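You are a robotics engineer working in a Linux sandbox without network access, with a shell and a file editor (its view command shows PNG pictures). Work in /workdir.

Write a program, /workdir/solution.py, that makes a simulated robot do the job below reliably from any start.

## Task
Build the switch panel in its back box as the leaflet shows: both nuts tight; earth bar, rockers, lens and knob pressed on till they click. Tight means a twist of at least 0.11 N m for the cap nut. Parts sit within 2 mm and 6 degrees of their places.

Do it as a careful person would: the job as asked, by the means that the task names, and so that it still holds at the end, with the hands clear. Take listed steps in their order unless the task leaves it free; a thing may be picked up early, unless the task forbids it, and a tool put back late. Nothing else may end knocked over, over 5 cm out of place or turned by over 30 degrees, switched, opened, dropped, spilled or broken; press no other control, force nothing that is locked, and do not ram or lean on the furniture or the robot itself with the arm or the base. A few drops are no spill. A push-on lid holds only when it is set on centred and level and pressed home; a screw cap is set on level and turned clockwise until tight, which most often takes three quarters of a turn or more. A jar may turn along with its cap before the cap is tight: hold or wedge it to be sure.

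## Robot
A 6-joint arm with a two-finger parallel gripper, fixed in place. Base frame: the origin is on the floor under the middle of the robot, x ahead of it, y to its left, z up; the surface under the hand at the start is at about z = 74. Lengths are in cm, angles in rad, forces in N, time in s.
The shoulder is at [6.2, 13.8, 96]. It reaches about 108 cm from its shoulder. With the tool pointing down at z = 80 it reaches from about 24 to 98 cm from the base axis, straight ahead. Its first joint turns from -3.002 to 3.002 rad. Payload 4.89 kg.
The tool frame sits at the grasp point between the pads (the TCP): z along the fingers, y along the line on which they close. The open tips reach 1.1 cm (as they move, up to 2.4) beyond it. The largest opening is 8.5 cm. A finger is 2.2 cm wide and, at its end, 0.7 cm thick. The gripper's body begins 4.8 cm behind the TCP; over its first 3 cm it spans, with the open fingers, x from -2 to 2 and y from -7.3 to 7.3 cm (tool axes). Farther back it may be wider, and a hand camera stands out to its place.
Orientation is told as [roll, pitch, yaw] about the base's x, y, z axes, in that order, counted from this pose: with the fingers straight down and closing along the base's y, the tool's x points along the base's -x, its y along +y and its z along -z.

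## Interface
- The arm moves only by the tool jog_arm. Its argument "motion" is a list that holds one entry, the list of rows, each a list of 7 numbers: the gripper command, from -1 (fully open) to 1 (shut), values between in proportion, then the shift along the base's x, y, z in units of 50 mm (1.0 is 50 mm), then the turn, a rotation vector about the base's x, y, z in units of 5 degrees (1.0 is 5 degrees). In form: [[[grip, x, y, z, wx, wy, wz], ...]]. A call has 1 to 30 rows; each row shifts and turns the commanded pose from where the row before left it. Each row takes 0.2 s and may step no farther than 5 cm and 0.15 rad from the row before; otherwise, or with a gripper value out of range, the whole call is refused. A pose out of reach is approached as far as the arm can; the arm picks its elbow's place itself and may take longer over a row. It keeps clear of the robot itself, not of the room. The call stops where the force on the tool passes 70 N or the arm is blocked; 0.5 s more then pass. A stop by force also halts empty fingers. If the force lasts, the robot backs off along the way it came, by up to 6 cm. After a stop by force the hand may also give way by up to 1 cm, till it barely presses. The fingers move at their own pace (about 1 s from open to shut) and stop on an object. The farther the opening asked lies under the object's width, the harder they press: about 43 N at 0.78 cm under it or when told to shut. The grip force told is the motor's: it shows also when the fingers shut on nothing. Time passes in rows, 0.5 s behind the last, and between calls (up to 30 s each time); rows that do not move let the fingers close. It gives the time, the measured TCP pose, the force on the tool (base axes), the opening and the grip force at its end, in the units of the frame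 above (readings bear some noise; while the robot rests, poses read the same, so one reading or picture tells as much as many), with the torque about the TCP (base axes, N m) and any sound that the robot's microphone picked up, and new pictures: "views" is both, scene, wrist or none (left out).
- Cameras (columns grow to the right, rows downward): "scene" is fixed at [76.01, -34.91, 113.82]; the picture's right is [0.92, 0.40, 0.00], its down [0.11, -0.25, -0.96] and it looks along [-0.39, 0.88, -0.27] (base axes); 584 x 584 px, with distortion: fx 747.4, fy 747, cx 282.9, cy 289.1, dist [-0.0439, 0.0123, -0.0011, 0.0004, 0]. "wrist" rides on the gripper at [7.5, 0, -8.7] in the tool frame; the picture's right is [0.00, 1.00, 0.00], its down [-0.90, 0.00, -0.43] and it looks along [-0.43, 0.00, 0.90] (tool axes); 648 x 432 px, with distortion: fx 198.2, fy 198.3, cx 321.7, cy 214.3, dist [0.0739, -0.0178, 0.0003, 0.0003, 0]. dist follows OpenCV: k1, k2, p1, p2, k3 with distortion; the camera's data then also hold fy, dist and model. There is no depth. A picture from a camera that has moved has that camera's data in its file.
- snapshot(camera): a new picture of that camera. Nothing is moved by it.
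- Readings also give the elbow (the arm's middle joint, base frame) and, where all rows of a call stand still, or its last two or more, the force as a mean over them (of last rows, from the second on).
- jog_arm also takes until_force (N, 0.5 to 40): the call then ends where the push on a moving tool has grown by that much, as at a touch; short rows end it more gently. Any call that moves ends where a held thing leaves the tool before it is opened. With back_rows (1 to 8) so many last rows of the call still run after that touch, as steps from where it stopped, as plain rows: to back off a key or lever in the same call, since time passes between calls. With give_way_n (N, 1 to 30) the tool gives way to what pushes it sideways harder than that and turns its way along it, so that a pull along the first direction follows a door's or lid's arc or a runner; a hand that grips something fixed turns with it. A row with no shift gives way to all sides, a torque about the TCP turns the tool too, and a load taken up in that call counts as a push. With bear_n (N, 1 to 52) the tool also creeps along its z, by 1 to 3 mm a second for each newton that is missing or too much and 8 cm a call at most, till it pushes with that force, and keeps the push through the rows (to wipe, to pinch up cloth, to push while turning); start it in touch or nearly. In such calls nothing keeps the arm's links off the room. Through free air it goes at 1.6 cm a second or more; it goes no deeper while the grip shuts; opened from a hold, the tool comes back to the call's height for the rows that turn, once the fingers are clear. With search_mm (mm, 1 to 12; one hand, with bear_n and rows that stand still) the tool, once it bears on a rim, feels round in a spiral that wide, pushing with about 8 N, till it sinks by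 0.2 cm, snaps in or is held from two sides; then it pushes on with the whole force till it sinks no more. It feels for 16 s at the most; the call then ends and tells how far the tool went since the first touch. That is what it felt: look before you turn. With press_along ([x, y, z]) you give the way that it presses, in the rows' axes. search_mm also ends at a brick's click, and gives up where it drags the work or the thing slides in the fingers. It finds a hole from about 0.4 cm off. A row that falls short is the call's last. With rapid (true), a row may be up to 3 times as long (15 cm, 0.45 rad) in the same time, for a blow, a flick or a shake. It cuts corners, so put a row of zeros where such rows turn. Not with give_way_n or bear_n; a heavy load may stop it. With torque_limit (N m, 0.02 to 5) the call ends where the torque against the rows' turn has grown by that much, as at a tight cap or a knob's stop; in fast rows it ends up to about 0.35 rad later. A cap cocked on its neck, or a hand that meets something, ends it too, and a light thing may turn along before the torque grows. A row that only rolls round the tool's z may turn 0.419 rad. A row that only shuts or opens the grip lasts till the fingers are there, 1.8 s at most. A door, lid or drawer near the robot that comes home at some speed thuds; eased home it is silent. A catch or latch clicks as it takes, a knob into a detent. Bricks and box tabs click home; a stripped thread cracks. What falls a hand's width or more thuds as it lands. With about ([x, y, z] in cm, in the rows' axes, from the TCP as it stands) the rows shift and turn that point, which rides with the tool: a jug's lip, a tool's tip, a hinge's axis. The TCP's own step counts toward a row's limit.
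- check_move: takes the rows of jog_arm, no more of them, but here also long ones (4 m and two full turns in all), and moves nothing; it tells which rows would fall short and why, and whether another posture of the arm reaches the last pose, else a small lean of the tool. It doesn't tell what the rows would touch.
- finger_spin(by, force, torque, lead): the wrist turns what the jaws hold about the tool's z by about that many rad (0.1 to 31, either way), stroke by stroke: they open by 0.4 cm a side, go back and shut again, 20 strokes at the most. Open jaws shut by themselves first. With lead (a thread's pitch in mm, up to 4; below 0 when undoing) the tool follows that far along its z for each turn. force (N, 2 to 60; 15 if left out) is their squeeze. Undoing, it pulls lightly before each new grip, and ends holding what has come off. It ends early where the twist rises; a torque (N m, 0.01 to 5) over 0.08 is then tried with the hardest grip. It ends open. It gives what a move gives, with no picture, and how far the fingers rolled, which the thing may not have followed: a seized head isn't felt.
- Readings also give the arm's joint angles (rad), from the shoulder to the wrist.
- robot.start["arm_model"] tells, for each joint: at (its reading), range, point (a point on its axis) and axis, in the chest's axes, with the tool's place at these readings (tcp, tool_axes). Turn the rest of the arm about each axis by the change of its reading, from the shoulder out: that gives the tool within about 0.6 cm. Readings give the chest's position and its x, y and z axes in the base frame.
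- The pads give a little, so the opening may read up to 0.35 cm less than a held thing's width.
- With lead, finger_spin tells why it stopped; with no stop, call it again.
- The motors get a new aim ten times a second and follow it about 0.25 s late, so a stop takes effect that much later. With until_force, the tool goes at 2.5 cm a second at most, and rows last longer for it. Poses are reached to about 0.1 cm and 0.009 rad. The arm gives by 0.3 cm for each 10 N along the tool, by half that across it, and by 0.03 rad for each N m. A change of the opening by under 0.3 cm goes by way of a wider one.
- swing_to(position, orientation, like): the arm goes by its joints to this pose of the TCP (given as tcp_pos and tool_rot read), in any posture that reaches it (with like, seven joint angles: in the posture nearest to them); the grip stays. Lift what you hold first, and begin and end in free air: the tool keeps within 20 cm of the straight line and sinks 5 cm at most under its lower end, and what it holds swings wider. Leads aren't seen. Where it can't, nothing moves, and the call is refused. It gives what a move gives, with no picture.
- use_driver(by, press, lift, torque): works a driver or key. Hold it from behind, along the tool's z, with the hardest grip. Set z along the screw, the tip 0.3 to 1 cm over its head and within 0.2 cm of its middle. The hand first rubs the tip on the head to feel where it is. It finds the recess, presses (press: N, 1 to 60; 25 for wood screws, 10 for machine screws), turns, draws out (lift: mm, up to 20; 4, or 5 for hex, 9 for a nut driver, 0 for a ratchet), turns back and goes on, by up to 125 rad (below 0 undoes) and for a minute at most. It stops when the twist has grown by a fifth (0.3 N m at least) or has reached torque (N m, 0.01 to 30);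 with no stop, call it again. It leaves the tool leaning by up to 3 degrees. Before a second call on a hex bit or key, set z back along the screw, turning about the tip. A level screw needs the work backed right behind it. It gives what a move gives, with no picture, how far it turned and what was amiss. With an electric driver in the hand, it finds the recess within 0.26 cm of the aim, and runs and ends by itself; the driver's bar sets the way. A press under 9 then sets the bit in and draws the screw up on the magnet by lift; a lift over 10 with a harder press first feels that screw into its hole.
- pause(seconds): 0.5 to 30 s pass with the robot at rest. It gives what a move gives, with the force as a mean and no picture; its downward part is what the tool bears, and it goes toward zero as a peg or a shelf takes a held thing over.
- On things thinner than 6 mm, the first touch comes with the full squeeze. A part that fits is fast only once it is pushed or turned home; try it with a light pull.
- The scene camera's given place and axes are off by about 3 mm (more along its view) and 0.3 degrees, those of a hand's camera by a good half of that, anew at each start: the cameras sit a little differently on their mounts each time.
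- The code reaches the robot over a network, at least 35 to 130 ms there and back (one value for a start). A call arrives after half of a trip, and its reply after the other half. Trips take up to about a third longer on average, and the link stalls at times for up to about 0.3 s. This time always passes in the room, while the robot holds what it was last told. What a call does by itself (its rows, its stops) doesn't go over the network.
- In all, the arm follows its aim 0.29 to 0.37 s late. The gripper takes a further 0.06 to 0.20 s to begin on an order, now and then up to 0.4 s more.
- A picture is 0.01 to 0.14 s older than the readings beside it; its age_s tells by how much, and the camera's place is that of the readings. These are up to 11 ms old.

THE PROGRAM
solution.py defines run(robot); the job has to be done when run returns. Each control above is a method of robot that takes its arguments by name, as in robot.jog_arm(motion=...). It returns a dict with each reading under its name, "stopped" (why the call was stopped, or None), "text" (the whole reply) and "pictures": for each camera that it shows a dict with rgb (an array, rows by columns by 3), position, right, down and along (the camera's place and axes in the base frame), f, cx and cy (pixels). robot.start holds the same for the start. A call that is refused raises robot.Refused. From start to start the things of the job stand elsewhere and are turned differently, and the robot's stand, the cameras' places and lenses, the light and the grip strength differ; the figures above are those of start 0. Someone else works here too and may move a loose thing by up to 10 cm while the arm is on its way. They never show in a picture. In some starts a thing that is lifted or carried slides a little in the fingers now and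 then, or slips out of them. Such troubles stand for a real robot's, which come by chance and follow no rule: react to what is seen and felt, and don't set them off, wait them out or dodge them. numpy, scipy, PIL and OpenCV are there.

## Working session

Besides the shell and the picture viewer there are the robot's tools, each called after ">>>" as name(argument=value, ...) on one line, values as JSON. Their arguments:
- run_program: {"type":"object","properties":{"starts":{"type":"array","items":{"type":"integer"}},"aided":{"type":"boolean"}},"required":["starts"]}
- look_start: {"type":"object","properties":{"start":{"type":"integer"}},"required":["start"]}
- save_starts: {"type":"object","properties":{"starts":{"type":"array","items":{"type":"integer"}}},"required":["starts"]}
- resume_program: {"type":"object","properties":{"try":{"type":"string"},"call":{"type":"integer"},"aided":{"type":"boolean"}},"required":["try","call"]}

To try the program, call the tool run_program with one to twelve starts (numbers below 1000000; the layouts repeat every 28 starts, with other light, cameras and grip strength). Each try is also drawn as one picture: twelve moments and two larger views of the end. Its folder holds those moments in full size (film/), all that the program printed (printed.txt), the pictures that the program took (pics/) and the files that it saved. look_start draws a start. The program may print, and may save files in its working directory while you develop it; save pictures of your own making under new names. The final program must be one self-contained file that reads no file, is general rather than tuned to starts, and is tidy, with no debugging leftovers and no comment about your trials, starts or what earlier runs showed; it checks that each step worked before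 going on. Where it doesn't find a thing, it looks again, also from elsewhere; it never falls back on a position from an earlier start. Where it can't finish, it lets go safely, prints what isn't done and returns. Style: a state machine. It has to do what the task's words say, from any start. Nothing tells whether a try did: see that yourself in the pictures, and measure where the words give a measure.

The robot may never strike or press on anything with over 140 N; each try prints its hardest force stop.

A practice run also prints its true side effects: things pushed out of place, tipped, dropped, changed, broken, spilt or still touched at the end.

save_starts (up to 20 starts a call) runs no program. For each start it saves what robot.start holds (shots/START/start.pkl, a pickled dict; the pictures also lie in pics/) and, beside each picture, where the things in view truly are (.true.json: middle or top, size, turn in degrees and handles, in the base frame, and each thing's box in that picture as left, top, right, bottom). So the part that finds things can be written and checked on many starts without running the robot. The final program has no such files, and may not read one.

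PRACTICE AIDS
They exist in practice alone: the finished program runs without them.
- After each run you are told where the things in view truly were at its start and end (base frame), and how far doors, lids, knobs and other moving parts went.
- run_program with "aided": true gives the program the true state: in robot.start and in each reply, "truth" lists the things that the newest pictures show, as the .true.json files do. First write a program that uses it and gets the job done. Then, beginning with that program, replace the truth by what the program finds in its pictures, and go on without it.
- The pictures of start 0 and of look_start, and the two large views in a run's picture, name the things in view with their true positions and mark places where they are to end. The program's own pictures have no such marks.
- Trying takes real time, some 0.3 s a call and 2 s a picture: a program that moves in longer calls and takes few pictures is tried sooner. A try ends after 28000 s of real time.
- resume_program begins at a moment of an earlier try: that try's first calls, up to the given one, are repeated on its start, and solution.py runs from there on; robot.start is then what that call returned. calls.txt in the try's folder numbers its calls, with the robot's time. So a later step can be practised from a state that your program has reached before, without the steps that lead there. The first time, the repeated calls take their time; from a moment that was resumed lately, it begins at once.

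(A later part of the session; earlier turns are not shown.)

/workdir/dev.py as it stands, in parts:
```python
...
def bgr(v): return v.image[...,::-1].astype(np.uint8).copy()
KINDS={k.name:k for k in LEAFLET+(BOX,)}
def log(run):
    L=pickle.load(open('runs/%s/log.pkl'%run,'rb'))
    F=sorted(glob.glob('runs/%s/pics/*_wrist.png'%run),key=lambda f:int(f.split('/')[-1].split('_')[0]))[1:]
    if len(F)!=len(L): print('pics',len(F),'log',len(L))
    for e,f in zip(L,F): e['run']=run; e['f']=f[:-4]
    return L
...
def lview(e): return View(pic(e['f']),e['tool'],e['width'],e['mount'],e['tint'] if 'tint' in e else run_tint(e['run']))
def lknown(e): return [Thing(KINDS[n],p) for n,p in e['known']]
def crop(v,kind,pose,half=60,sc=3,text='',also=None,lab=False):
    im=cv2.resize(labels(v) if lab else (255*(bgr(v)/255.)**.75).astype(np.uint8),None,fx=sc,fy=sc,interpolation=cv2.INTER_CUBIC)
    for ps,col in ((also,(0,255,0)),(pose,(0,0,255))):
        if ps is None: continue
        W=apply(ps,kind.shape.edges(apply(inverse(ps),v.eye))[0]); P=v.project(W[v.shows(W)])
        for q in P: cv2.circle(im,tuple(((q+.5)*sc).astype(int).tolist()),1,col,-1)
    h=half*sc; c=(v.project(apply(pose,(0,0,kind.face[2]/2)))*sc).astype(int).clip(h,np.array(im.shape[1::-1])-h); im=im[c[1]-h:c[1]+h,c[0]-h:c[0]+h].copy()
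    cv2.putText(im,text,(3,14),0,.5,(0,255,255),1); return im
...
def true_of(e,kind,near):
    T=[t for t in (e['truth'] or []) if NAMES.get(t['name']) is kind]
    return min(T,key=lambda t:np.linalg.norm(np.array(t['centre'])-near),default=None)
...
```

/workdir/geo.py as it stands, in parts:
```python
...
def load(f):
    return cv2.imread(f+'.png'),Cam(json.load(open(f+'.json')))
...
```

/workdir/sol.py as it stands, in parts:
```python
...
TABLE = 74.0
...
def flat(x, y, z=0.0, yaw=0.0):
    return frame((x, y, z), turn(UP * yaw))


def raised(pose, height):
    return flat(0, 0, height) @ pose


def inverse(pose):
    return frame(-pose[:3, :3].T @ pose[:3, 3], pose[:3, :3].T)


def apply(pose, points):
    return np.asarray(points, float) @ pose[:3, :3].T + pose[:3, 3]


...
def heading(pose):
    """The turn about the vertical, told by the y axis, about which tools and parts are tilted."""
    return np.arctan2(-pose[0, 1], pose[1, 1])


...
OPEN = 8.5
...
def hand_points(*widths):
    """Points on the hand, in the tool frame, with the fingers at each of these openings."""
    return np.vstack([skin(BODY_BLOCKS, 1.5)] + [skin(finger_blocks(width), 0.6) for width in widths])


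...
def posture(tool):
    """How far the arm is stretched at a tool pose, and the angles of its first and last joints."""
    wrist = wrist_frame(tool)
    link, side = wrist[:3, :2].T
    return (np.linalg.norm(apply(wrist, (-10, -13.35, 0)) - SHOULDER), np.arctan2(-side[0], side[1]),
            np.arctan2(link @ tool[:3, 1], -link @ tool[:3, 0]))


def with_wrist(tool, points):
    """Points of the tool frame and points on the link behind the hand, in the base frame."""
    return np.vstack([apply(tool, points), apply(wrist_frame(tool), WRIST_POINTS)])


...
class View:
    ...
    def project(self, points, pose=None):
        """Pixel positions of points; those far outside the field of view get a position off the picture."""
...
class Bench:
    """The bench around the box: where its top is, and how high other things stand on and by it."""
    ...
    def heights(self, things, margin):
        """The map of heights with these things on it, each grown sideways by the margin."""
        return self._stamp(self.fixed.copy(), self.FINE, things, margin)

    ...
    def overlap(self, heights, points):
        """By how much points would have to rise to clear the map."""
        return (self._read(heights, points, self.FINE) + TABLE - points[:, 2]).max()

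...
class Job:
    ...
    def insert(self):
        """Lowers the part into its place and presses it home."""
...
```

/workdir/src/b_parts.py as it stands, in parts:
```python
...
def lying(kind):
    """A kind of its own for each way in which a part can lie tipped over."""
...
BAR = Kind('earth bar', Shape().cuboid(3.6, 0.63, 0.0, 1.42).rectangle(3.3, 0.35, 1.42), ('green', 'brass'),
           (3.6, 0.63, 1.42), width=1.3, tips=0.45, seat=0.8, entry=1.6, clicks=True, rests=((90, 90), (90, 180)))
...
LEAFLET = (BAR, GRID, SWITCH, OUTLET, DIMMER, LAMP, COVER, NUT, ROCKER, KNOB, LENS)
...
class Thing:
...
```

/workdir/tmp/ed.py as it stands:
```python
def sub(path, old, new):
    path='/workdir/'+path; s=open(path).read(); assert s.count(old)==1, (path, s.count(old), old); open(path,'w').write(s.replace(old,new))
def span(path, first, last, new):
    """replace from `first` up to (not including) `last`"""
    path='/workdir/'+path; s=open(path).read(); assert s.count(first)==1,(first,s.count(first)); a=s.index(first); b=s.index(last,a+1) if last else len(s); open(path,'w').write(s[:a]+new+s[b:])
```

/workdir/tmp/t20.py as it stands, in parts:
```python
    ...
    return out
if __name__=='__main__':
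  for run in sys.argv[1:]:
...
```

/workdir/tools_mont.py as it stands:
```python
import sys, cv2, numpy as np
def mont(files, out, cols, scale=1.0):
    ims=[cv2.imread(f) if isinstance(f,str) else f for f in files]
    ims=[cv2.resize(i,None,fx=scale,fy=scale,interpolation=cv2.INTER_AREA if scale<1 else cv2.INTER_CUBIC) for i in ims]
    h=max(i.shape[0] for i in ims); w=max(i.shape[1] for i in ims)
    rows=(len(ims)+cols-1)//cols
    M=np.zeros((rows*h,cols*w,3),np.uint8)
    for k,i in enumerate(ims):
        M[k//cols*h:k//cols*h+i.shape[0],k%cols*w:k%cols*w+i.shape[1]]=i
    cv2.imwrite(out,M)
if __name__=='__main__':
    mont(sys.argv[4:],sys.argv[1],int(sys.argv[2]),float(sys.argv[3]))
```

>>> run_program(starts=[56,58,59,61,64,70,41,46], aided=true)

```text
start 56: the program ran to its end; ended at 984 s after 370 calls; force stops 0; side effects: none; picture: runs/017_start56/film.png
truly, at the start (base frame, cm): module grid middle [31.2, 56.4, 74.4], turned -48.0 degrees; lamp module middle [21.1, 73.5, 76.1], turned 133.0 degrees; switch module middle [14.1, 67.8, 75.7], turned -123.0 degrees; switch module middle [16.5, 79.2, 75.7], turned -48.0 degrees; switch module middle [26.0, 51.3, 75.7], turned 67.0 degrees; dimmer module middle [30.4, 96.9, 76.2], turned -171.0 degrees; outlet module middle [25.4, 80.5, 75.7], turned -34.0 degrees; cover plate middle [45.8, 72.8, 74.4], turned -42.0 degrees; earth bar middle [66.7, 46.8, 74.7], turned -99.0 degrees; cap nut middle [59.3, 41.1, 74.8], turned 54.0 degrees; cap nut middle [49.1, 51.7, 74.8], turned 91.0 degrees; rocker middle [41.7, 38.5, 74.7], turned 76.0 degrees; rocker middle [55.9, 46.6, 74.7], turned -49.0 degrees; rocker middle [43.8, 45.2, 74.7], turned -1.0 degrees; lamp lens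 middle [54.6, 56.1, 74.6], turned 163.0 degrees; dimmer knob middle [64.2, 53.3, 74.7], turned 70.0 degrees
truly, at the end (base frame, cm): module grid middle [31.2, 56.4, 74.4], turned -48.0 degrees; lamp module middle [51.6, 39.4, 76.1], turned 179.0 degrees; switch module middle [14.1, 67.8, 75.7], turned -123.0 degrees; switch module middle [16.5, 79.2, 75.7], turned -48.0 degrees; switch module middle [26.0, 51.3, 75.7], turned 67.0 degrees; dimmer module middle [30.4, 96.9, 76.2], turned -171.0 degrees; outlet module middle [25.4, 80.5, 75.7], turned -34.0 degrees; cover plate middle [45.8, 72.8, 74.4], turned -42.0 degrees; earth bar middle [68.0, 46.8, 74.6], turned 27.0 degrees; cap nut middle [59.3, 41.1, 74.8], turned 54.0 degrees; cap nut middle [49.1, 51.7, 74.8], turned 91.0 degrees; rocker middle [41.7, 38.5, 74.7], turned 76.0 degrees; rocker middle [57.1, 47.0, 74.7], turned 41.0 degrees; rocker middle [43.8, 45.2, 74.7], turned -1.0 degrees; lamp lens middle [57.6, 56.4, 74.6], turned 91.0 degrees; dimmer knob middle [64.2, 53.3, 74.7], turned 70.0 degrees
.52 tilt 0.55 got 2.49 -> lean 0 true tilt 0 d[0.15 0.23 0.05] yaw -180
                                                                                                                                                                                                                                                                                                                                                                                                                                                                                                                                                                                                                                                                                                                                                                                                                                                                                                                                                                                                                                                                                                                                                                                                                                                                                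                                                                                                                                                                                                                                                                                                                                                                                                                                                                                                                                                                                                                                                                                                                                                                                                                                                                                                                                                                                                                                                                                                                                                                                                                
calls 370 real 1105 cpu 76

start 58: the program ran to its end; ended at 1084 s after 398 calls; force stops 0; side effects: none; picture: runs/017_start58/film.png
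truly, at the start (base frame, cm): module grid middle [39.5, 47.2, 74.4], turned 143.0 degrees; lamp module middle [23.2, 64.9, 76.1], turned 121.0 degrees; switch module middle [24.2, 57.2, 75.7], turned 2.0 degrees; switch module middle [26.1, 49.9, 75.7], turned 51.0 degrees; switch module middle [37.2, 71.9, 75.7], turned 84.0 degrees; dimmer module middle [31.3, 60.2, 76.2], turned -40.0 degrees; outlet module middle [25.5, 75.7, 75.7], turned -71.0 degrees; cover plate middle [53.9, 65.2, 74.4], turned -46.0 degrees; earth bar middle [68.0, 35.6, 74.7], turned 20.0 degrees; cap nut middle [58.7, 40.7, 74.8], turned 121.0 degrees; cap nut middle [62.6, 45.3, 74.8], turned 26.0 degrees; rocker middle [69.8, 44.2, 74.7], turned -46.0 degrees; rocker middle [52.4, 39.0, 74.7], turned -147.0 degrees; rocker middle [52.1, 31.8, 74.7], turned -168.0 degrees; lamp lens middle [77.2, 40.5, 74.6], turned -49.0 degrees; dimmer knob middle [76.6, 46.1, 74.7], turned -84.0 degrees
truly, at the end (base frame, cm): module grid middle [39.5, 47.2, 74.4], turned 143.0 degrees; lamp module middle [10.0, 73.2, 76.2], turned 166.0 degrees; switch module middle [24.2, 57.2, 75.7], turned 2.0 degrees; switch module middle [26.1, 49.9, 75.7], turned 51.0 degrees; switch module middle [37.2, 71.9, 75.7], turned 84.0 degrees; dimmer module middle [31.3, 60.2, 76.2], turned -40.0 degrees; outlet module middle [22.6, 71.1, 75.7], turned -27.0 degrees; cover plate middle [53.9, 65.2, 74.4], turned -46.0 degrees; earth bar middle [66.0, 34.0, 74.7], turned 65.0 degrees; cap nut middle [58.7, 40.7, 74.8], turned 121.0 degrees; cap nut middle [62.6, 45.3, 74.8], turned 26.0 degrees; rocker middle [69.8, 44.3, 74.7], turned -44.0 degrees; rocker middle [58.2, 34.3, 74.7], turned -148.0 degrees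; rocker middle [52.1, 31.8, 74.7], turned -168.0 degrees; lamp lens middle [77.2, 40.5, 74.6], turned -49.0 degrees; dimmer knob middle [76.6, 46.1, 74.7], turned -84.0 degrees
4.44 tilt 0.71 got 4.41 -> lean 0 true tilt 0 d[0.13 0.2  0.  ] yaw 180
                                                                                                                                                                                                                                                                                                                                                                                                                                                                                                                                                                                                                                                                                                                                                                                                                                                                                                                                                                                                                                                                                                                                                                                                                                                                                                                                                                                                                                                                                                                                                                                                                                                                                                                                                                                                                                                                                                                                                                                                                                                                                                                                                                                                                                      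                                                                                                                                                                                                                                                          
calls 398 real 1184 cpu 97

start 59: the program ran to its end; ended at 864 s after 328 calls; force stops 0; side effects: none; picture: runs/017_start59/film.png
truly, at the start (base frame, cm): module grid middle [14.4, 62.0, 74.4], turned -57.0 degrees; lamp module middle [29.6, 81.7, 76.1], turned -27.0 degrees; switch module middle [20.1, 73.1, 75.7], turned 147.0 degrees; switch module middle [11.7, 91.5, 75.7], turned -125.0 degrees; switch module middle [20.2, 81.8, 75.7], turned 107.0 degrees; dimmer module middle [6.0, 78.1, 76.2], turned -20.0 degrees; outlet module middle [10.7, 82.9, 75.7], turned -165.0 degrees; cover plate middle [42.5, 68.7, 74.4], turned -41.0 degrees; earth bar middle [52.4, 53.5, 74.7], turned 17.0 degrees; cap nut middle [28.3, 61.2, 74.8], turned 32.0 degrees; cap nut middle [61.9, 43.7, 74.8], turned 6.0 degrees; rocker middle [45.7, 32.3, 74.7], turned 24.0 degrees; rocker middle [53.9, 45.5, 74.7], turned -147.0 degrees; rocker middle [33.1, 51.2, 74.7], turned 161.0 degrees; lamp lens middle [49.1, 40.7, 74.6], turned -165.0 degrees; dimmer knob middle [55.9, 31.4, 74.7], turned 174.0 degrees
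truly, at the end (base frame, cm): module grid middle [14.4, 62.0, 74.4], turned -57.0 degrees; lamp module middle [29.6, 81.7, 76.1], turned -27.0 degrees; switch module middle [20.1, 73.1, 75.7], turned 147.0 degrees; switch module middle [11.7, 91.5, 75.7], turned -125.0 degrees; switch module middle [20.2, 81.8, 75.7], turned 107.0 degrees; dimmer module middle [2.0, 73.6, 76.2], turned 126.0 degrees; outlet module middle [10.7, 82.9, 75.7], turned -165.0 degrees; cover plate middle [42.5, 68.7, 74.4], turned -41.0 degrees; earth bar middle [52.4, 53.5, 74.7], turned 17.0 degrees; cap nut middle [23.7, 62.1, 74.7], turned 26.0 degrees; cap nut middle [61.9, 43.7, 74.8], turned 6.0 degrees; rocker middle [45.8, 32.2, 74.7], turned 24.0 degrees; rocker middle [53.9, 45.5, 74.7], turned -147.0 degrees; rocker middle [33.1, 51.2, 74.7], turned 161.0 degrees; lamp lens middle [46.3, 40.8, 74.6], turned -119.0 degrees; dimmer knob middle [56.1, 32.3, 74.7], turned -133.0 degrees
tilt -0.86 got 1.74 -> lean 0 true tilt 0 d[ 0.07 -0.08 -0.05] yaw -104
                                                                                                                                                                                                                                                                                                                                                                                                                                                                                                                                                                                                                                                                                                                                                                                                                                                                                                                                                                                                                                                                                                                                                                                                                                                                                                                                                                                       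                                                                                                                                                                                                                                                                                                                                                                                                                                                                                                                                                                                                                                                                                                                                                                                                                                                                                                                                                                                                                                                                                                         
calls 328 real 1021 cpu 77

start 61: the program ran to its end; ended at 475 s after 166 calls; force stops 0; side effects: sp switch2 is still touched; picture: runs/017_start61/film.png
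truly, at the start (base frame, cm): module grid middle [42.6, 54.4, 74.4], turned -45.0 degrees; lamp module middle [23.2, 78.7, 76.1], turned 178.0 degrees; switch module middle [27.6, 72.5, 75.7], turned 37.0 degrees; switch module middle [39.8, 95.7, 75.7], turned -30.0 degrees; switch module middle [45.1, 77.9, 75.7], turned 74.0 degrees; dimmer module middle [41.3, 86.1, 76.2], turned -21.0 degrees; outlet module middle [30.7, 64.9, 75.7], turned 140.0 degrees; cover plate middle [57.7, 67.9, 74.4], turned -40.0 degrees; earth bar middle [67.8, 46.3, 74.7], turned 158.0 degrees; cap nut middle [40.8, 44.5, 74.8], turned 14.0 degrees; cap nut middle [59.8, 41.2, 74.8], turned 66.0 degrees; rocker middle [69.7, 30.6, 74.7], turned -19.0 degrees; rocker middle [66.4, 37.8, 74.7], turned 137.0 degrees; rocker middle [83.4, 47.3, 74.7], turned -142.0 degrees; lamp lens middle [62.9, 52.0, 74.6], turned -141.0 degrees; dimmer knob middle [50.4, 35.5, 74.7], turned 38.0 degrees
truly, at the end (base frame, cm): module grid middle [42.6, 54.4, 74.4], turned -45.0 degrees; lamp module middle [23.2, 78.7, 76.1], turned 178.0 degrees; switch module middle [27.6, 72.5, 75.7], turned 37.0 degrees; switch module middle [32.4, 83.2, 75.7], turned -75.0 degrees; switch module middle [17.8, 72.6, 81.8], turned 30.0 degrees; dimmer module middle [41.3, 86.1, 76.2], turned -21.0 degrees; outlet module middle [30.7, 64.9, 75.7], turned 140.0 degrees; cover plate middle [57.7, 67.9, 74.4], turned -40.0 degrees; earth bar middle [67.8, 46.3, 74.7], turned 158.0 degrees; cap nut middle [40.8, 44.5, 74.8], turned 14.0 degrees; cap nut middle [59.8, 41.2, 74.8], turned 66.0 degrees; rocker middle [69.7, 30.6, 74.7], turned -19.0 degrees; rocker middle [66.4, 37.8, 74.7], turned 137.0 degrees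; rocker middle [83.4, 47.3, 74.7], turned -142.0 degrees; lamp lens middle [62.9, 52.0, 74.6], turned -141.0 degrees; dimmer knob middle [50.4, 35.5, 74.7], turned 38.0 degrees
g outside) F[-0.5, 1.0, -0.2] w4.38 ['heard: thud']
  [166] park -> PARK
                                                                                                                                                                                                                                                                                                                                                                                                                                                                                                                                                                                                                                                                                                                                                                                                                                                                                                                                                                                                                                                                                                                                                                                                                                                                                                                                                                                                                                                                                                                                                                                                                                                                                                                                                                                                                                                                                                                                                                                                                                                                                                                                                                                                                                     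                                                                                                                                                                                                                                                           
calls 166 real 646 cpu 68

start 64: the program ran to its end; ended at 991 s after 380 calls; force stops 0; side effects: none; picture: runs/017_start64/film.png
truly, at the start (base frame, cm): module grid middle [42.0, 47.1, 74.4], turned -58.0 degrees; lamp module middle [16.6, 65.9, 76.1], turned -49.0 degrees; switch module middle [31.7, 95.8, 75.7], turned -79.0 degrees; switch module middle [24.7, 73.4, 75.7], turned -33.0 degrees; switch module middle [29.9, 59.1, 75.7], turned 52.0 degrees; dimmer module middle [36.6, 80.8, 76.2], turned -169.0 degrees; outlet module middle [32.0, 87.6, 75.7], turned -127.0 degrees; cover plate middle [49.8, 68.0, 74.4], turned -50.0 degrees; earth bar middle [62.1, 50.3, 74.7], turned 101.0 degrees; cap nut middle [62.0, 60.1, 74.8], turned -175.0 degrees; cap nut middle [67.8, 35.8, 74.8], turned 138.0 degrees; rocker middle [75.7, 42.8, 74.7], turned 139.0 degrees; rocker middle [48.9, 31.4, 74.7], turned 40.0 degrees; rocker middle [63.8, 42.2, 74.7], turned 85.0 degrees; lamp lens middle [54.2, 37.3, 74.6], turned -109.0 degrees; dimmer knob middle [62.2, 31.9, 74.7], turned -122.0 degrees
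truly, at the end (base frame, cm): module grid middle [42.0, 47.1, 74.4], turned -58.0 degrees; lamp module middle [16.6, 65.9, 76.1], turned -49.0 degrees; switch module middle [31.7, 95.8, 75.7], turned -79.0 degrees; switch module middle [24.7, 73.4, 75.7], turned -33.0 degrees; switch module middle [29.9, 59.1, 75.7], turned 52.0 degrees; dimmer module middle [11.1, 72.5, 76.2], turned 55.0 degrees; outlet module middle [32.0, 87.6, 75.7], turned -127.0 degrees; cover plate middle [49.8, 68.0, 74.4], turned -50.0 degrees; earth bar middle [63.2, 48.5, 74.7], turned -169.0 degrees; cap nut middle [61.9, 59.7, 74.8], turned 113.0 degrees; cap nut middle [67.8, 35.8, 74.8], turned 138.0 degrees; rocker middle [75.7, 42.8, 74.7], turned 139.0 degrees; rocker middle [51.0, 33.4, 74.7], turned 40.0 degrees; rocker middle [63.8, 42.2, 74.7], turned 85.0 degrees; lamp lens middle [54.2, 37.3, 74.6], turned -109.0 degrees; dimmer knob middle [62.2, 31.9, 74.7], turned -122.0 degrees
2 tilt 0.55 got 2.46 -> lean 0 true tilt 0 d[-0.1   0.18  0.  ] yaw 180
                                                                                                                                                                                                                                                                                                                                                                                                                                                                                                                                                                                                                                                                                                                                                                                                                                                                                                                                                                                                                                                                                                                                                                                                                                                                                                                                                                                      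                                                                                                                                                                                                                                                                                                                                                                                                                                                                                                                                                                                                                                                                                                                                                                                                                                                                                                                                                                                                                                                                                                          
calls 380 real 1081 cpu 76

start 70: the program ran to its end; ended at 962 s after 367 calls; force stops 0; side effects: none; picture: runs/017_start70/film.png
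truly, at the start (base frame, cm): module grid middle [42.6, 51.6, 74.4], turned -41.0 degrees; lamp module middle [34.4, 48.5, 76.1], turned -128.0 degrees; switch module middle [27.7, 70.0, 75.7], turned 64.0 degrees; switch module middle [25.5, 88.1, 75.7], turned 37.0 degrees; switch module middle [21.4, 75.3, 75.7], turned -32.0 degrees; dimmer module middle [38.4, 84.2, 76.2], turned 137.0 degrees; outlet module middle [23.8, 82.0, 75.7], turned -172.0 degrees; cover plate middle [51.4, 71.7, 74.4], turned 141.0 degrees; earth bar middle [66.6, 56.3, 74.7], turned 2.0 degrees; cap nut middle [27.0, 61.3, 74.8], turned 1.0 degrees; cap nut middle [67.1, 40.2, 74.8], turned 79.0 degrees; rocker middle [61.8, 50.7, 74.7], turned -80.0 degrees; rocker middle [73.3, 51.8, 74.7], turned -55.0 degrees; rocker middle [43.4, 40.2, 74.7], turned -179.0 degrees; lamp lens middle [51.3, 36.5, 74.6], turned -4.0 degrees; dimmer knob middle [61.2, 38.1, 74.7], turned -76.0 degrees
truly, at the end (base frame, cm): module grid middle [42.6, 51.6, 74.4], turned -41.0 degrees; lamp module middle [57.2, 44.9, 76.1], turned -38.0 degrees; switch module middle [26.1, 69.6, 75.7], turned -161.0 degrees; switch module middle [25.5, 88.1, 75.7], turned 37.0 degrees; switch module middle [21.4, 75.3, 75.7], turned -32.0 degrees; dimmer module middle [12.1, 79.9, 76.2], turned 137.0 degrees; outlet module middle [23.8, 82.0, 75.7], turned -172.0 degrees; cover plate middle [51.4, 71.7, 74.4], turned 141.0 degrees; earth bar middle [61.4, 31.3, 74.7], turned 47.0 degrees; cap nut middle [27.0, 61.3, 74.8], turned 1.0 degrees; cap nut middle [67.1, 40.2, 74.8], turned 79.0 degrees; rocker middle [61.8, 50.7, 74.7], turned -80.0 degrees; rocker middle [74.3, 51.3, 74.7], turned -145.0 degrees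; rocker middle [43.4, 40.2, 74.7], turned -179.0 degrees; lamp lens middle [51.3, 36.5, 74.6], turned -4.0 degrees; dimmer knob middle [61.2, 38.1, 74.7], turned -76.0 degrees
52 tilt 0.82 got 2.48 -> lean 0 true tilt 0 d[-0.19 -0.    0.  ] yaw -0
                                                                                                                                                                                                                                                                                                                                                                                                                                                                                                                                                                                                                                                                                                                                                                                                                                                                                                                                                                                                                                                                                                                                                                                                                                                                                                                                                                                                                                                                                                                                                                                                                                                                                                                                                                                                                                                                                                                                                                                                                                                                                                                                                                                                                                       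                                                                                                                                                                                                                                                         
calls 367 real 1091 cpu 83

start 41: the program ran to its end; ended at 799 s after 305 calls; force stops 0; side effects: sp lamp is still touched; picture: runs/017_start41/film.png
truly, at the start (base frame, cm): module grid middle [28.7, 60.3, 74.4], turned -56.0 degrees; lamp module middle [21.7, 81.7, 76.1], turned -64.0 degrees; switch module middle [24.5, 93.6, 75.7], turned -137.0 degrees; switch module middle [18.7, 75.5, 75.7], turned -91.0 degrees; switch module middle [15.6, 85.0, 75.7], turned -153.0 degrees; dimmer module middle [28.8, 86.2, 76.2], turned 53.0 degrees; outlet module middle [12.6, 67.3, 75.7], turned 119.0 degrees; cover plate middle [46.8, 72.3, 74.4], turned -46.0 degrees; earth bar middle [57.2, 53.5, 74.7], turned 156.0 degrees; cap nut middle [51.2, 39.0, 74.8], turned 49.0 degrees; rocker middle [27.8, 79.9, 74.7], turned 176.0 degrees; rocker middle [39.4, 49.6, 74.7], turned -167.0 degrees; rocker middle [66.0, 40.6, 74.7], turned -86.0 degrees; lamp lens middle [33.6, 83.4, 74.6], turned 15.0 degrees; dimmer knob middle [73.2, 60.3, 74.7], turned 85.0 degrees; clip carton middle [65.4, 29.4, 75.0], turned -42.0 degrees
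truly, at the end (base frame, cm): module grid middle [28.7, 60.3, 74.4], turned -56.0 degrees; lamp module middle [8.9, 76.0, 82.2], turned -154.0 degrees; switch module middle [24.5, 93.6, 75.7], turned -137.0 degrees; switch module middle [18.7, 75.5, 75.7], turned -91.0 degrees; switch module middle [15.6, 85.0, 75.7], turned -153.0 degrees; dimmer module middle [28.8, 86.2, 76.2], turned 53.0 degrees; outlet module middle [12.6, 67.3, 75.7], turned 119.0 degrees; cover plate middle [46.8, 72.3, 74.4], turned -46.0 degrees; earth bar middle [57.9, 53.6, 74.7], turned -158.0 degrees; cap nut middle [51.2, 39.0, 74.8], turned 49.0 degrees; rocker middle [27.8, 79.9, 74.7], turned 176.0 degrees; rocker middle [39.4, 49.6, 74.7], turned -167.0 degrees; rocker middle [64.6, 48.1, 75.1], turned -87.0 degrees; lamp lens middle [33.6, 83.4, 74.6], turned 15.0 degrees; dimmer knob middle [73.2, 60.3, 74.7], turned 85.0 degrees; door lever middle [-20.1, 75.0, 102.1], turned to -0.0 degrees (shut 0.0, open 40.0)
truly, parts that move: door lever turns from 0 (shut) to 40 (open) degrees: -0 at the start, -0 to -0 on the way, -0 at the end
g outside) F[-0.5, -0.1, 0.1] w4.40 ['heard: thud']
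  [305] park -> PARK
                                                                                                                                                                                                                                                                                                                                                                                                                                                                                                                                                                                                                                                                                                                                                                                                                                                                                                                                                                                                                                                                                                                                                                                                                                                                                                                                                                                                                                                                                                                                                                                                                                                                                                                                                                                                                                                                                                                                                                                                                                                                                                                                                                                                                                                                                                                                                                                                                                                                           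                     
calls 305 real 907 cpu 71

start 46: the program ran to its end; ended at 865 s after 322 calls; force stops 0; side effects: none; picture: runs/017_start46/film.png
truly, at the start (base frame, cm): module grid middle [23.2, 59.5, 74.4], turned -44.0 degrees; lamp module middle [23.2, 83.1, 76.1], turned -63.0 degrees; switch module middle [10.7, 70.1, 75.7], turned 98.0 degrees; switch module middle [2.0, 74.2, 75.7], turned -45.0 degrees; switch module middle [15.7, 85.7, 75.7], turned -74.0 degrees; dimmer module middle [17.4, 74.6, 76.2], turned 44.0 degrees; outlet module middle [4.8, 90.6, 75.7], turned 87.0 degrees; cover plate middle [36.4, 74.0, 74.4], turned -47.0 degrees; earth bar middle [42.2, 38.6, 74.7], turned 179.0 degrees; cap nut middle [30.8, 42.9, 74.8], turned -32.0 degrees; cap nut middle [48.1, 48.7, 74.8], turned -104.0 degrees; rocker middle [55.0, 57.2, 74.7], turned 121.0 degrees; rocker middle [57.5, 41.1, 74.7], turned -24.0 degrees; rocker middle [50.6, 42.1, 74.7], turned 10.0 degrees; lamp lens middle [43.8, 27.4, 74.6], turned -129.0 degrees; dimmer knob middle [52.2, 61.9, 74.7], turned 139.0 degrees
truly, at the end (base frame, cm): module grid middle [23.2, 59.5, 74.4], turned -44.0 degrees; lamp module middle [7.8, 79.3, 76.1], turned 116.0 degrees; switch module middle [10.7, 70.1, 75.7], turned 98.0 degrees; switch module middle [2.0, 74.2, 75.7], turned -45.0 degrees; switch module middle [41.3, 46.3, 75.7], turned 15.0 degrees; dimmer module middle [17.4, 74.6, 76.2], turned 44.0 degrees; outlet module middle [56.9, 50.9, 75.2], turned -74.0 degrees; cover plate middle [36.4, 74.0, 74.4], turned -47.0 degrees; earth bar middle [42.2, 38.6, 74.7], turned 179.0 degrees; cap nut middle [30.8, 42.9, 74.8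], turned -32.0 degrees; cap nut middle [57.8, 48.3, 74.8], turned -95.0 degrees; rocker middle [55.0, 57.2, 74.7], turned 121.0 degrees; rocker middle [57.5, 41.1, 74.7], turned -24.0 degrees; rocker middle [50.7, 42.0, 74.7], turned 10.0 degrees; lamp lens middle [43.8, 27.4, 74.6], turned -129.0 degrees; dimmer knob middle [52.2, 61.9, 74.7], turned 139.0 degrees
 8.2  1.3]
The outlet slipped out of the fingers.
  [322] park -> SEARCH
                                                                                                                                                                                                                                                                                                                                                                                                                                                                                                                                                                                                                                                                                                                                                                                                                                                                                                                                                                                                                                                                                                                                                                                                                                                                                                                                                                                                                                                                                                                                                                                                                                                                                                                                                                                                                                                                                                                                                                                                                                      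                                                                                                                                                                                                                                                                                                                                                                                                                                                          
calls 322 real 986 cpu 82
```

```bash
cd /workdir && for s in 56 58 59 61 64 70 41 46; do echo "== $s"; grep -v "^ *$" runs/017_start$s/printed.txt | tail -n +4 | sed -E 's/true tilt/T/; s/ +/ /g; s/ yaw -?[0-9]+//; s/RIGHT/R/; s/\[[0-9]+\] //; s/tilt /t/; s/got /g/; s/-> lean />/' | cut -c1-190 | tr '\n' '|' | sed -E 's/\|([a-z])/\n\1/g'; echo; done
```

```text
== 56
earth bar [(90, 90), (90, 180)]| R w7.20 t0.71 g7.21 >90 T 90 d[ 0.05 0.09 -0.03]| MOVE w7.20 t0.00 g7.20 [57] stopped in row 3: the held thing left the tool F[-0.9, 0.1, -0.4] w0.00 []| LOST at [33.1 7.8 5.4] from [31.6 6.3 0. ]|The earth bar slipped out of the fingers.| park -> SEARCH
lens [(0, 90), (0, 180)]| R w1.78 t-0.86 g1.78 >90 T 90 d[ 0.05 -0.12 0.01]| MOVE w1.78 t0.00 g1.75 [94] R w1.78 tilt 0.71 got 1.77 >180 T 180 d[-0.01 0.07 -0.05]| R w1.78 t0.71 g1.73 >90 T 90 d[-0.07 -0.03 0.01]| R w1.78 t0.71 g1.81 >0 T 0 d[ 0.01 -0.09 -0.05]
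rocker [(90, 90)]| R w2.19 t0.71 g2.22 >90 T 90 d[0.02 0.06 0.01]| R w2.19 t-0.86 g2.21 >0 T 0 d[-0.08 0.03 -0.03]
lamp [(0, 90), (0, 180)]| R w4.44 t0.71 g4.38 >90 T 90 d[ 0.19 0.12 -0.06]| R w4.44 t0.71 g4.41 >180 T 180 d[ 0. -0.1 0.05]| R w4.44 t0.71 g4.40 >90 T 90 d[-0.04 -0.18 -0.06]| R w4.44 t0.71 g4.41 >0 T 0 d[-0.05 0.01 0.05]
lamp [(90, 70), (90, 150)]| R w2.52 t-0.67 g2.47 >70 T 69 d[0.24 0.06 0.02]| R w2.52 t-0.77 g2.46 >150 T 149 d[-0.09 -0.01 -0.29]| R w2.52 t0.63 g2.49 >70 T 69 d[ 0.22 -0.07 0.02]| R w2.52 t0.55 g2.49 >0 T 0 d[0.15 0.23 0.05]
calls 370 real 1105 cpu 76|
== 58
rocker [(90, 90)]| R w2.19 t-0.86 g2.20 >90 T 90 d[ 0.03 -0.06 0.01]| R w2.19 t0.71 g2.19 >0 T 0 d[ 0.05 -0.05 -0.03]
rocker [(0, 42)]| R w3.38 t-0.40 g3.41 >42 T 0 d[-0.75 -0.01 -0.41]
lamp [(0, 90), (0, 180)]| R w4.44 t0.71 g4.41 >90 T 90 d[ 0.1 -0.1 -0.06]| R w4.44 t-0.86 g4.40 >180 T 180 d[-0.06 0.12 0.05]| R w4.44 t0.71 g4.39 >90 T 90 d[ 0.07 9.28 -0.06]| R w4.44 t0.71 g4.40 >0 T 0 d[ 0.07 -0.21 0.05]
earth bar [(90, 90), (90, 180)]| R w7.20 t-0.86 g7.20 >90 T 90 d[-0.14 0.02 -0.03]| R w7.20 t0.71 g7.24 >180 T 180 d[ 0.1 0.11 -0.01]| R w7.20 t0.71 g7.20 >90 T 90 d[-0.18 -0.06 -0.03]| R w7.20 t0.71 g7.19 >0 T 0 d[-0.18 0.08 -0.01]
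lamp [(90, 70), (90, 150)]| R w2.52 t-0.67 g2.49 >70 T 69 d[0.14 0.02 0.02]| MOVE w2.52 t0.26 [294] approach -> SEARCH| grasp failed w4.09
outlet [(0, 90), (0, 180)]| R w4.44 t0.71 g4.41 >90 T 90 d[ 0.06 -0.06 -0.06]| MOVE w4.44 t0.00 g4.38 [327] R w4.44 tilt 0.71 got 4.39 >180 T 180 d[0.02 0.25 0. ]| R w4.44 t0.71 g4.42 >90 T 90 d[ 0.03 0.1 -0.06]| R w4.44 t0.71 g4.41 >0 T 0 d[0.13 0.2 0. ]
calls 398 real 1184 cpu 97|
== 59
knob [(0, 90), (0, 180)]| R w2.00 t0.71 g1.97 >90 T 86 d[-0.13 0.34 0. ]| R w2.00 t0.71 g1.91 >180 T 180 d[ 0.02 -0.04 -0.06]| R w2.00 t0.71 g1.98 >90 T 90 d[-0. -0.08 0. ]| R w2.00 t0.71 g1.95 >0 T 0 d[-0.05 -0.01 -0.06]
rocker [(0, 42)]| R w3.38 t-0.40 g3.39 >42 T 0 d[-0.76 0.09 -0.41]
dimmer [(90, 70), (90, 146)]| R w2.52 t0.55 g2.52 >70 T 69 d[ 0.21 -0.03 0.02]| MOVE w2.52 t0.26 g2.48 [157] R w2.52 tilt -0.73 got 2.49 >146 T 148 d[ 0.32 0.04 -0.33]| R w2.52 t0.60 g2.46 >70 T 69 d[ 0.06 -0.03 0.02]| R w2.52 t0.55 g2.49 [209] stopped in row 10: the held thing left the tool F[1.1, 0.2, 1.1] w0.00 []| LOST at [-31.4 -11.7 6.6] from [-31.4 -11.7 1.4]|The dimmer slipped out of the fingers.| park -> SEARCH
cap nut [(0, 90), (0, 180)]| R w1.49 t-0.86 g1.47 >90 T 90 d[ 0.16 0.23 -0.05]| R w1.49 t0.71 g1.41 [245] stopped in row 11: the held thing left the tool F[-0.8, 0.0, 1.0] w0.00 []| LOST at [-6.6 -9.6 6.2] from [-6.5 -9.7 0.7]|The cap nut slipped out of the fingers.| park -> SEARCH
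lens [(0, 90), (0, 180)]| R w1.78 t-0.86 g1.79 >90 T 90 d[-0.03 0.13 0.01]| R w1.78 t-0.86 g1.76 >180 T 180 d[ 0.15 0.05 -0.05]| R w1.78 t-0.86 g1.71 >90 T 90 d[-0.13 0. 0.01]| R w1.78 t-0.86 g1.74 >0 T 0 d[ 0.07 -0.08 -0.05]
calls 328 real 1021 cpu 77|
== 61
switch [(90, 70)]| R w2.52 t0.55 g2.49 >70 T 69 d[-0.1 0.1 -0.18]| R w2.52 t0.55 g2.49 >0 T 0 d[ 0.11 -0.06 0. ]
switch [(0, 90), (0, 180)]| MOVE w4.44 t0.00 g4.34 [83] R w4.44 tilt 0.71 got 4.41 >90 T 83 d[-0.15 0.07 -0.06]| R w4.44 t0.71 g4.41 >180 T 180 d[ 0.09 -0.05 0. ]| R w4.44 t0.71 g4.41 >90 T 83 d[-0.14 -0.02 -0.06]| R w4.44 t0.71 g4.38 [166] stopped in row 22: the arm was blocked (hand on something outside) F[-0.5, 1.0, -0.2] w4.38 ['heard: thud']| park -> PARK
calls 166 real 646 cpu 68|
== 64
earth bar [(90, 90), (90, 180)]| R w7.20 t0.71 g7.21 >90 T 90 d[ 0.02 -0.07 -0.03]| R w7.20 t-0.86 g7.21 >180 T 180 d[0.01 0.07 0.39]| R w7.20 t-0.86 g7.20 >90 T 90 d[ 0.02 -0.01 -0.03]| R w7.20 t-0.86 g7.19 >0 T 0 d[ 0.03 0.08 -0.01]
cap nut [(0, 90), (0, 180)]| R w1.49 t0.71 g1.49 >90 T 87 d[-0.02 -0.14 -0.05]| MOVE w1.49 t0.00 g1.50 [141] R w1.49 tilt -0.86 got 1.40 >180 T 180 d[ 0.07 -0.07 -0.01]| R w1.49 t0.71 g1.34 >90 T 87 d[-0.32 0.03 -0.05]| R w1.49 t-0.86 g1.50 >0 T 0 d[ 0.11 -0.19 -0.01]
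dimmer [(0, 90)]| R w4.44 t0.71 g4.39 >90 T 90 d[0.02 0. 0.04]| R w4.44 t0.71 g4.38 >0 T 0 d[-0.06 -0.07 0. ]
lamp [(0, 90), (0, 180)]| R w4.44 t0.71 [253] approach -> SEARCH| grasp failed w6.00
rocker [(0, 42)]| R w3.38 t-0.40 g3.39 >42 T 0 d[-0.81 -0.09 -0.41]
dimmer [(90, 70), (90, 146)]| R w2.52 t0.55 g2.46 >70 T 69 d[0.08 0.04 0.02]| MOVE w2.52 t0.00 g2.48 [313] R w2.52 tilt 0.60 got 2.47 >146 T 148 d[ 0.24 -0.07 -0.33]| R w2.52 t0.60 g2.45 >70 T 69 d[ 0.15 -0.01 0.02]| R w2.52 t0.55 g2.46 >0 T 0 d[-0.1 0.18 0. ]
calls 380 real 1081 cpu 76|
== 70
lamp [(90, 70), (90, 150)]| R w2.52 t-0.67 g2.50 >70 T 69 d[ 0.29 -0.01 0.02]| R w2.52 t-0.77 g2.47 >150 T 149 d[ 0.09 -0.06 -0.29]| R w2.52 t0.63 g2.50 >70 T 69 d[0.15 0.17 0.02]| R w2.52 t0.55 g2.50 >0 T 0 d[0.07 0.07 0.05]
dimmer [(0, 90)]| R w4.44 t0.71 g4.42 >90 T 90 d[-0.2 -0.01 0.04]| R w4.44 t0.71 g4.39 >0 T 0 d[ 0.26 -0.01 0. ]
outlet [(0, 90), (0, 180)]| no hold
rocker [(90, 90)]| R w2.19 t0.71 g2.20 >90 T 90 d[ 0.1 -0.02 0.01]| R w2.19 t-0.86 g2.18 >0 T 0 d[-0.04 -0.01 -0.03]
dimmer [(90, 70), (90, 146)]| R w2.52 t0.55 g2.47 >70 T 69 d[ 0.2 -0. 0.02]| MOVE w2.52 t0.00 [206] approach -> SEARCH| grasp failed w4.14
switch [(0, 90), (0, 180)]| MOVE w4.44 t0.00 [207] approach -> SEARCH| grasp failed w6.00
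earth bar [(90, 90), (90, 180)]| R w7.20 t0.71 g7.21 >90 T 90 d[ 0.14 -0.04 -0.03]| MOVE w7.20 t0.00 g7.19 [244] R w7.20 tilt 0.71 got 7.22 >180 T 180 d[ 0.31 0.07 -0.01]| R w7.20 t0.71 g7.19 >90 T 90 d[-0.18 -0.12 -0.03]| R w7.20 t0.71 g7.21 >0 T 0 d[-0.04 0.14 -0.01]
switch [(90, 104)]| MOVE w2.52 t0.00 g2.45 [324] R w2.52 tilt 0.82 got 2.49 >104 T 103 d[-0.1 -0.2 0.03]| R w2.52 t0.82 g2.48 >0 T 0 d[-0.19 -0. 0. ]
calls 367 real 1091 cpu 83|
== 41
earth bar [(90, 90), (90, 180)]| R w7.20 t0.71 g7.18 >90 T 90 d[ 0.06 0.06 -0.03]| MOVE w7.20 t0.00 g7.20 [56] R w7.20 tilt 0.71 got 7.21 >180 T 180 d[ 0.14 0.02 -0.01]| R w7.20 t-0.86 g7.21 >90 T 90 d[ 0.06 0.07 -0.03]| R w7.20 t0.71 g7.20 >0 T 0 d[-0.02 0.14 -0.01]
rocker [(0, 90), (0, 180)]| R w3.38 t-0.86 g3.39 >90 T 90 d[0.06 0.03 0. ]| R w3.38 t0.71 g3.39 >180 T 180 d[-0.07 0.03 -0.03]| R w3.38 t0.71 g3.37 >90 T 90 d[0.08 0.07 0. ]| R w3.38 t0.71 [191] grasp -> SEARCH| grasp failed w5.06
lamp [(0, 90), (0, 180)]| MOVE w4.44 t0.00 g4.38 [204] R w4.44 tilt 0.71 got 4.40 >90 T 90 d[ 0.27 -0.08 -0.06]| MOVE w4.44 t0.00 g4.41 [243] R w4.44 tilt 0.71 got 4.41 [259] stopped in row 5: the arm was blocked F[0.5, 0.2, 0.0] w8.48 []| >180 T 180 d[-0.19 -0.23 0.05]| R w4.44 t0.71 g4.35 >90 T 90 d[-0.19 -0.02 -0.06]| R w4.44 t0.71 g4.40 [305] stopped in row 22: the arm was blocked (hand on something outside) F[-0.5, -0.1, 0.1] w4.40 ['heard: thud']| park -> PARK
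calls 305 real 907 cpu 71|
== 46
cap nut [(0, 90), (0, 180)]| R w1.49 t0.71 [34] grasp -> SEARCH| grasp failed w3.07
rocker [(90, 34)]| R w2.19 t0.27 g2.21 >34 T 0 d[-0.86 0.02 -0.67]
lamp [(90, 70), (90, 150)]| R w2.52 t0.55 g2.47 >70 T 69 d[0.15 0.07 0.02]| R w2.52 t0.63 g2.47 >150 T 149 d[ 0.03 0.01 -0.29]| R w2.52 t-0.77 g2.46 >70 T 69 d[0.15 0.06 0.02]| R w2.52 t-0.67 g2.48 >0 T 0 d[-0.07 0.03 0.05]
switch [(0, 90), (0, 180)]| R w4.44 t0.71 g4.39 >90 T 83 d[-0.24 -0.1 -0.06]| MOVE w4.44 t0.00 g4.41 [175] R w4.44 tilt 0.71 got 4.42 >180 T 180 d[ 0.05 -0.14 0. ]| R w4.44 t0.71 g4.45 >90 T 83 d[-0.19 0.07 -0.06]| R w4.44 t0.71 g4.37 >0 T 0 d[ 0.24 -0.05 0. ]
outlet [(0, 90), (0, 180)]| R w4.44 t0.71 g4.40 >90 T 83 d[-0.22 0. -0.06]| MOVE w4.44 t0.26 g4.40 [271] R w4.44 tilt 0.71 got 4.40 >180 T 180 d[-0.02 -0.15 0. ]| R w4.44 t0.71 g4.40 >90 T 83 d[-0.44 0.02 -0.06]| R w4.44 t-0.86 g4.36 [321] stopped in row 9: the held thing left the tool F[-0.7, 0.3, -0.4] w0.00 []| LOST at [25.8 8.1 6.5] from [25.8 8.2 1.3]|The outlet slipped out of the fingers.| park -> SEARCH
calls 322 real 986 cpu 82|
```

```bash
cd /workdir && python3 - <<'E'
from dev import *
for run in ('017_start61','017_start41'):
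    L=log(run); e=L[-1]; B=inverse(e['box'])
    print(run,'tool',(B@e['tool'])[:3,3].round(1),'z',(B@e['tool'])[:3,2].round(2),'x',(B@e['tool'])[:3,0].round(2), 'box',e['box'][:3,3].round(1))
mont([sorted(glob.glob('runs/017_start%d/film/*.png'%s))[-1] for s in (61,41)],'tmp/m.png',2,1)
E
ls runs/017_start61/film; python3 -c "
import cv2; print(cv2.imread('/workdir/runs/017_start61/film.png').shape)"
```

```text
017_start61 tool [-30.4 -13.7   2.6] z [-0.17 -0.63 -0.76] x [ 0.19  0.73 -0.65] box [49.8 61.2 74. ]
017_start41 tool [-29.9 -13.6   2.5] z [-0.21 -0.61 -0.76] x [ 0.24  0.72 -0.65] box [39.2 64.7 74. ]
00_0s.png
01_11s.png
02_39s.png
03_96s.png
04_119s.png
05_149s.png
06_181s.png
07_220s.png
08_267s.png
09_341s.png
10_406s.png
11_475s.png
(1000, 1280, 3)
```

View /workdir/runs/017_start61/film.png

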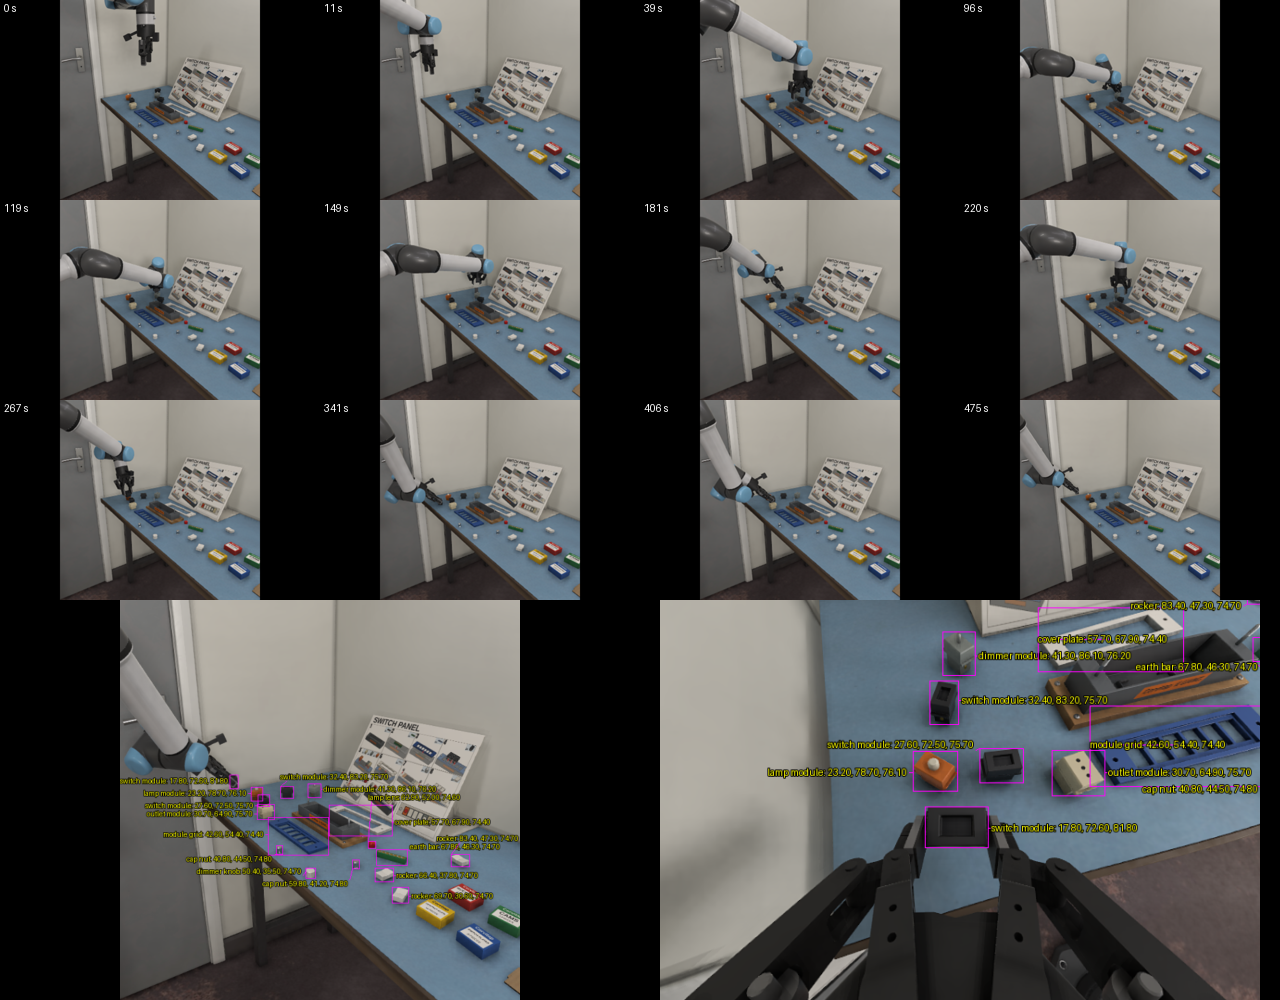

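```bash
cd /workdir && python3 - <<'E'
import sys; sys.path.insert(0,'/workdir/tmp')
from ed import *
sub('dev.py',"def lknown(e): return [Thing(KINDS[n],p) for n,p in e['known']]","""def vkind(n,i): return KINDS[n] if i is None else lying(KINDS[n])[i]
def lknown(e): return [Thing(vkind(n,i),p) for (n,p),i in zip(e['known'],e.get('lies',[None]*99))]
def lbench(L):
    S=[e for e in L if e['state']=='survey'][:6]; V=[lview(e) for e in S]; e=next(e for e in L if e['state']=='approach')
    for v in V: v.pose=v.given@L[-1]['mount']
    return Bench(L[-1]['box'],V,lknown(e)+[Thing(KINDS[e['part'][0]],e['part'][1])])""")
E
cat > tmp/t25.py <<'E'
import sys; sys.path.insert(0,'.')
from dev import *
for run,n in (('017_start70',205),('017_start64',252),('017_start58',293)):
    L=log(run); b=lbench(L); e=[e for e in L if e['n']<=n][-1]; T=e['tool']; B=b.back
    print(run,e['n'],e['state'],(B@T)[:3,3].round(1),(B@T)[:3,0].round(2),np.round(posture(T),2),'part',apply(B,e['part'][1][:3,3]).round(1),b.ends,b.front)
    for d in (0,2): 
        T2=raised(T,d); print('  ',d,b.overlap(b.heights(lknown(e),1.2),with_wrist(T2,hand_points(OPEN))).round(1),np.round(posture(T2),2))
E
python3 tmp/t25.py
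```

```text
017_start70 205 search [-35.  -14.4   9. ] [-0.04  0.78  0.62] [58.64  1.44 -2.64] part [-35.  -13.2   0. ] [-43.6  63.6] -20.400000000000084
   0 87.0 [58.64  1.44 -2.64]
   2 85.0 [58.69  1.44 -2.64]
017_start64 252 search [-35.5   0.2  16.9] [ 0. -1. -0.] [78.48  1.28  0.49] part [-35.4   0.4   0. ] [-44.   63.6] -20.400000000000084
   0 79.3 [78.48  1.28  0.49]
   2 77.3 [78.99  1.28  0.49]
017_start58 293 search [-35.3 -14.4  17. ] [ 0.01 -1.    0.  ] [64.21  1.32  0.52] part [-36.8 -14.5   0. ] [-44.   63.6] -20.400000000000084
   0 -15.9 [64.21  1.32  0.52]
   2 -17.9 [64.84  1.32  0.52]
```

```bash
cd /workdir && cat > tmp/tipdata.py <<'E'
import sys; sys.path.insert(0,'.')
from dev import *
OLD={n:tuple(r) for n,r in pickle.load(open('tmp/rests17.pkl','rb')).items()}
def cases(runs=(56,58,59,61,64,70,41,46)):
    out=[]
    for s in runs:
        L=log('017_start%d'%s)
        for i,e in enumerate(L):
            if e['state']=='search' and i>3 and all(x['state']=='examine' for x in L[i-3:i]):
                up=KINDS[e['part'][0]]; rest=None if e['lie'] is None else OLD[up.name][e['lie']]
                t=true_of(L[i-2],up,e['part'][1][:3,3])
                if t is None: continue
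                if t['tilt']<5: rest=None
                k=up if rest is None else lying(up)[min(range(len(up.rests)),key=lambda j:abs(up.rests[j][0]-rest[0])*9+abs(up.rests[j][1]-rest[1]))]
                pose=flat(*t['centre'][:2],TABLE,heading(e['part'][1]))
                if rest is None and e['lie'] is not None: pose=pose@flat(0,0,0,np.radians(OLD[up.name][e['lie']][0]))
                known=[Thing(KINDS[n] if j is None else lying(KINDS[n])[min(j,len(KINDS[n].rests)-1)],p) for (n,p),j in zip(e['known'],e['lies'])]
                out.append(dict(id='%d/%d'%(s,e['n']),up=up,kind=k,rest=rest,pose=pose,close=L[i-3:i],far=e,known=known,t=t))
    return out
if __name__=='__main__':
    o=[]
    for c in cases():
        if c['id'] in sys.argv[1:] or (c['up'].name+str(c['rest'] and c['rest'][1])) in sys.argv[1:]:
            for e in c['close']:
                half=22 if c['up'].round else 40 if c['up'] is not BAR else 55
                v=lview(e); im=crop(v,c['kind'],c['pose']@flat(0,0,50),half,1); h=half
                p=v.project(apply(c['pose'],(0,0,c['kind'].height/2))).astype(int); im=(255*(bgr(v)/255.)**.8).astype(np.uint8)[max(p[1]-h,0):p[1]+h,max(p[0]-h,0):p[0]+h]
                im=cv2.resize(im,(176,176),interpolation=cv2.INTER_CUBIC); cv2.putText(im,c['id'],(2,12),0,.4,(0,255,255),1); o.append(im)
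    mont(o,'tmp/m.png',9,1)
E
python3 -c "
from dev import *
pickle.dump({k.name:k.rests for k in LEAFLET},open('tmp/rests17.pkl','wb'))"
python3 tmp/tipdata.py "cap nut90" "cap nut180" "cap nutNone" knob90 knob180 knobNone lens90 lens180 lensNone rocker180
```

```text
(no output)
```

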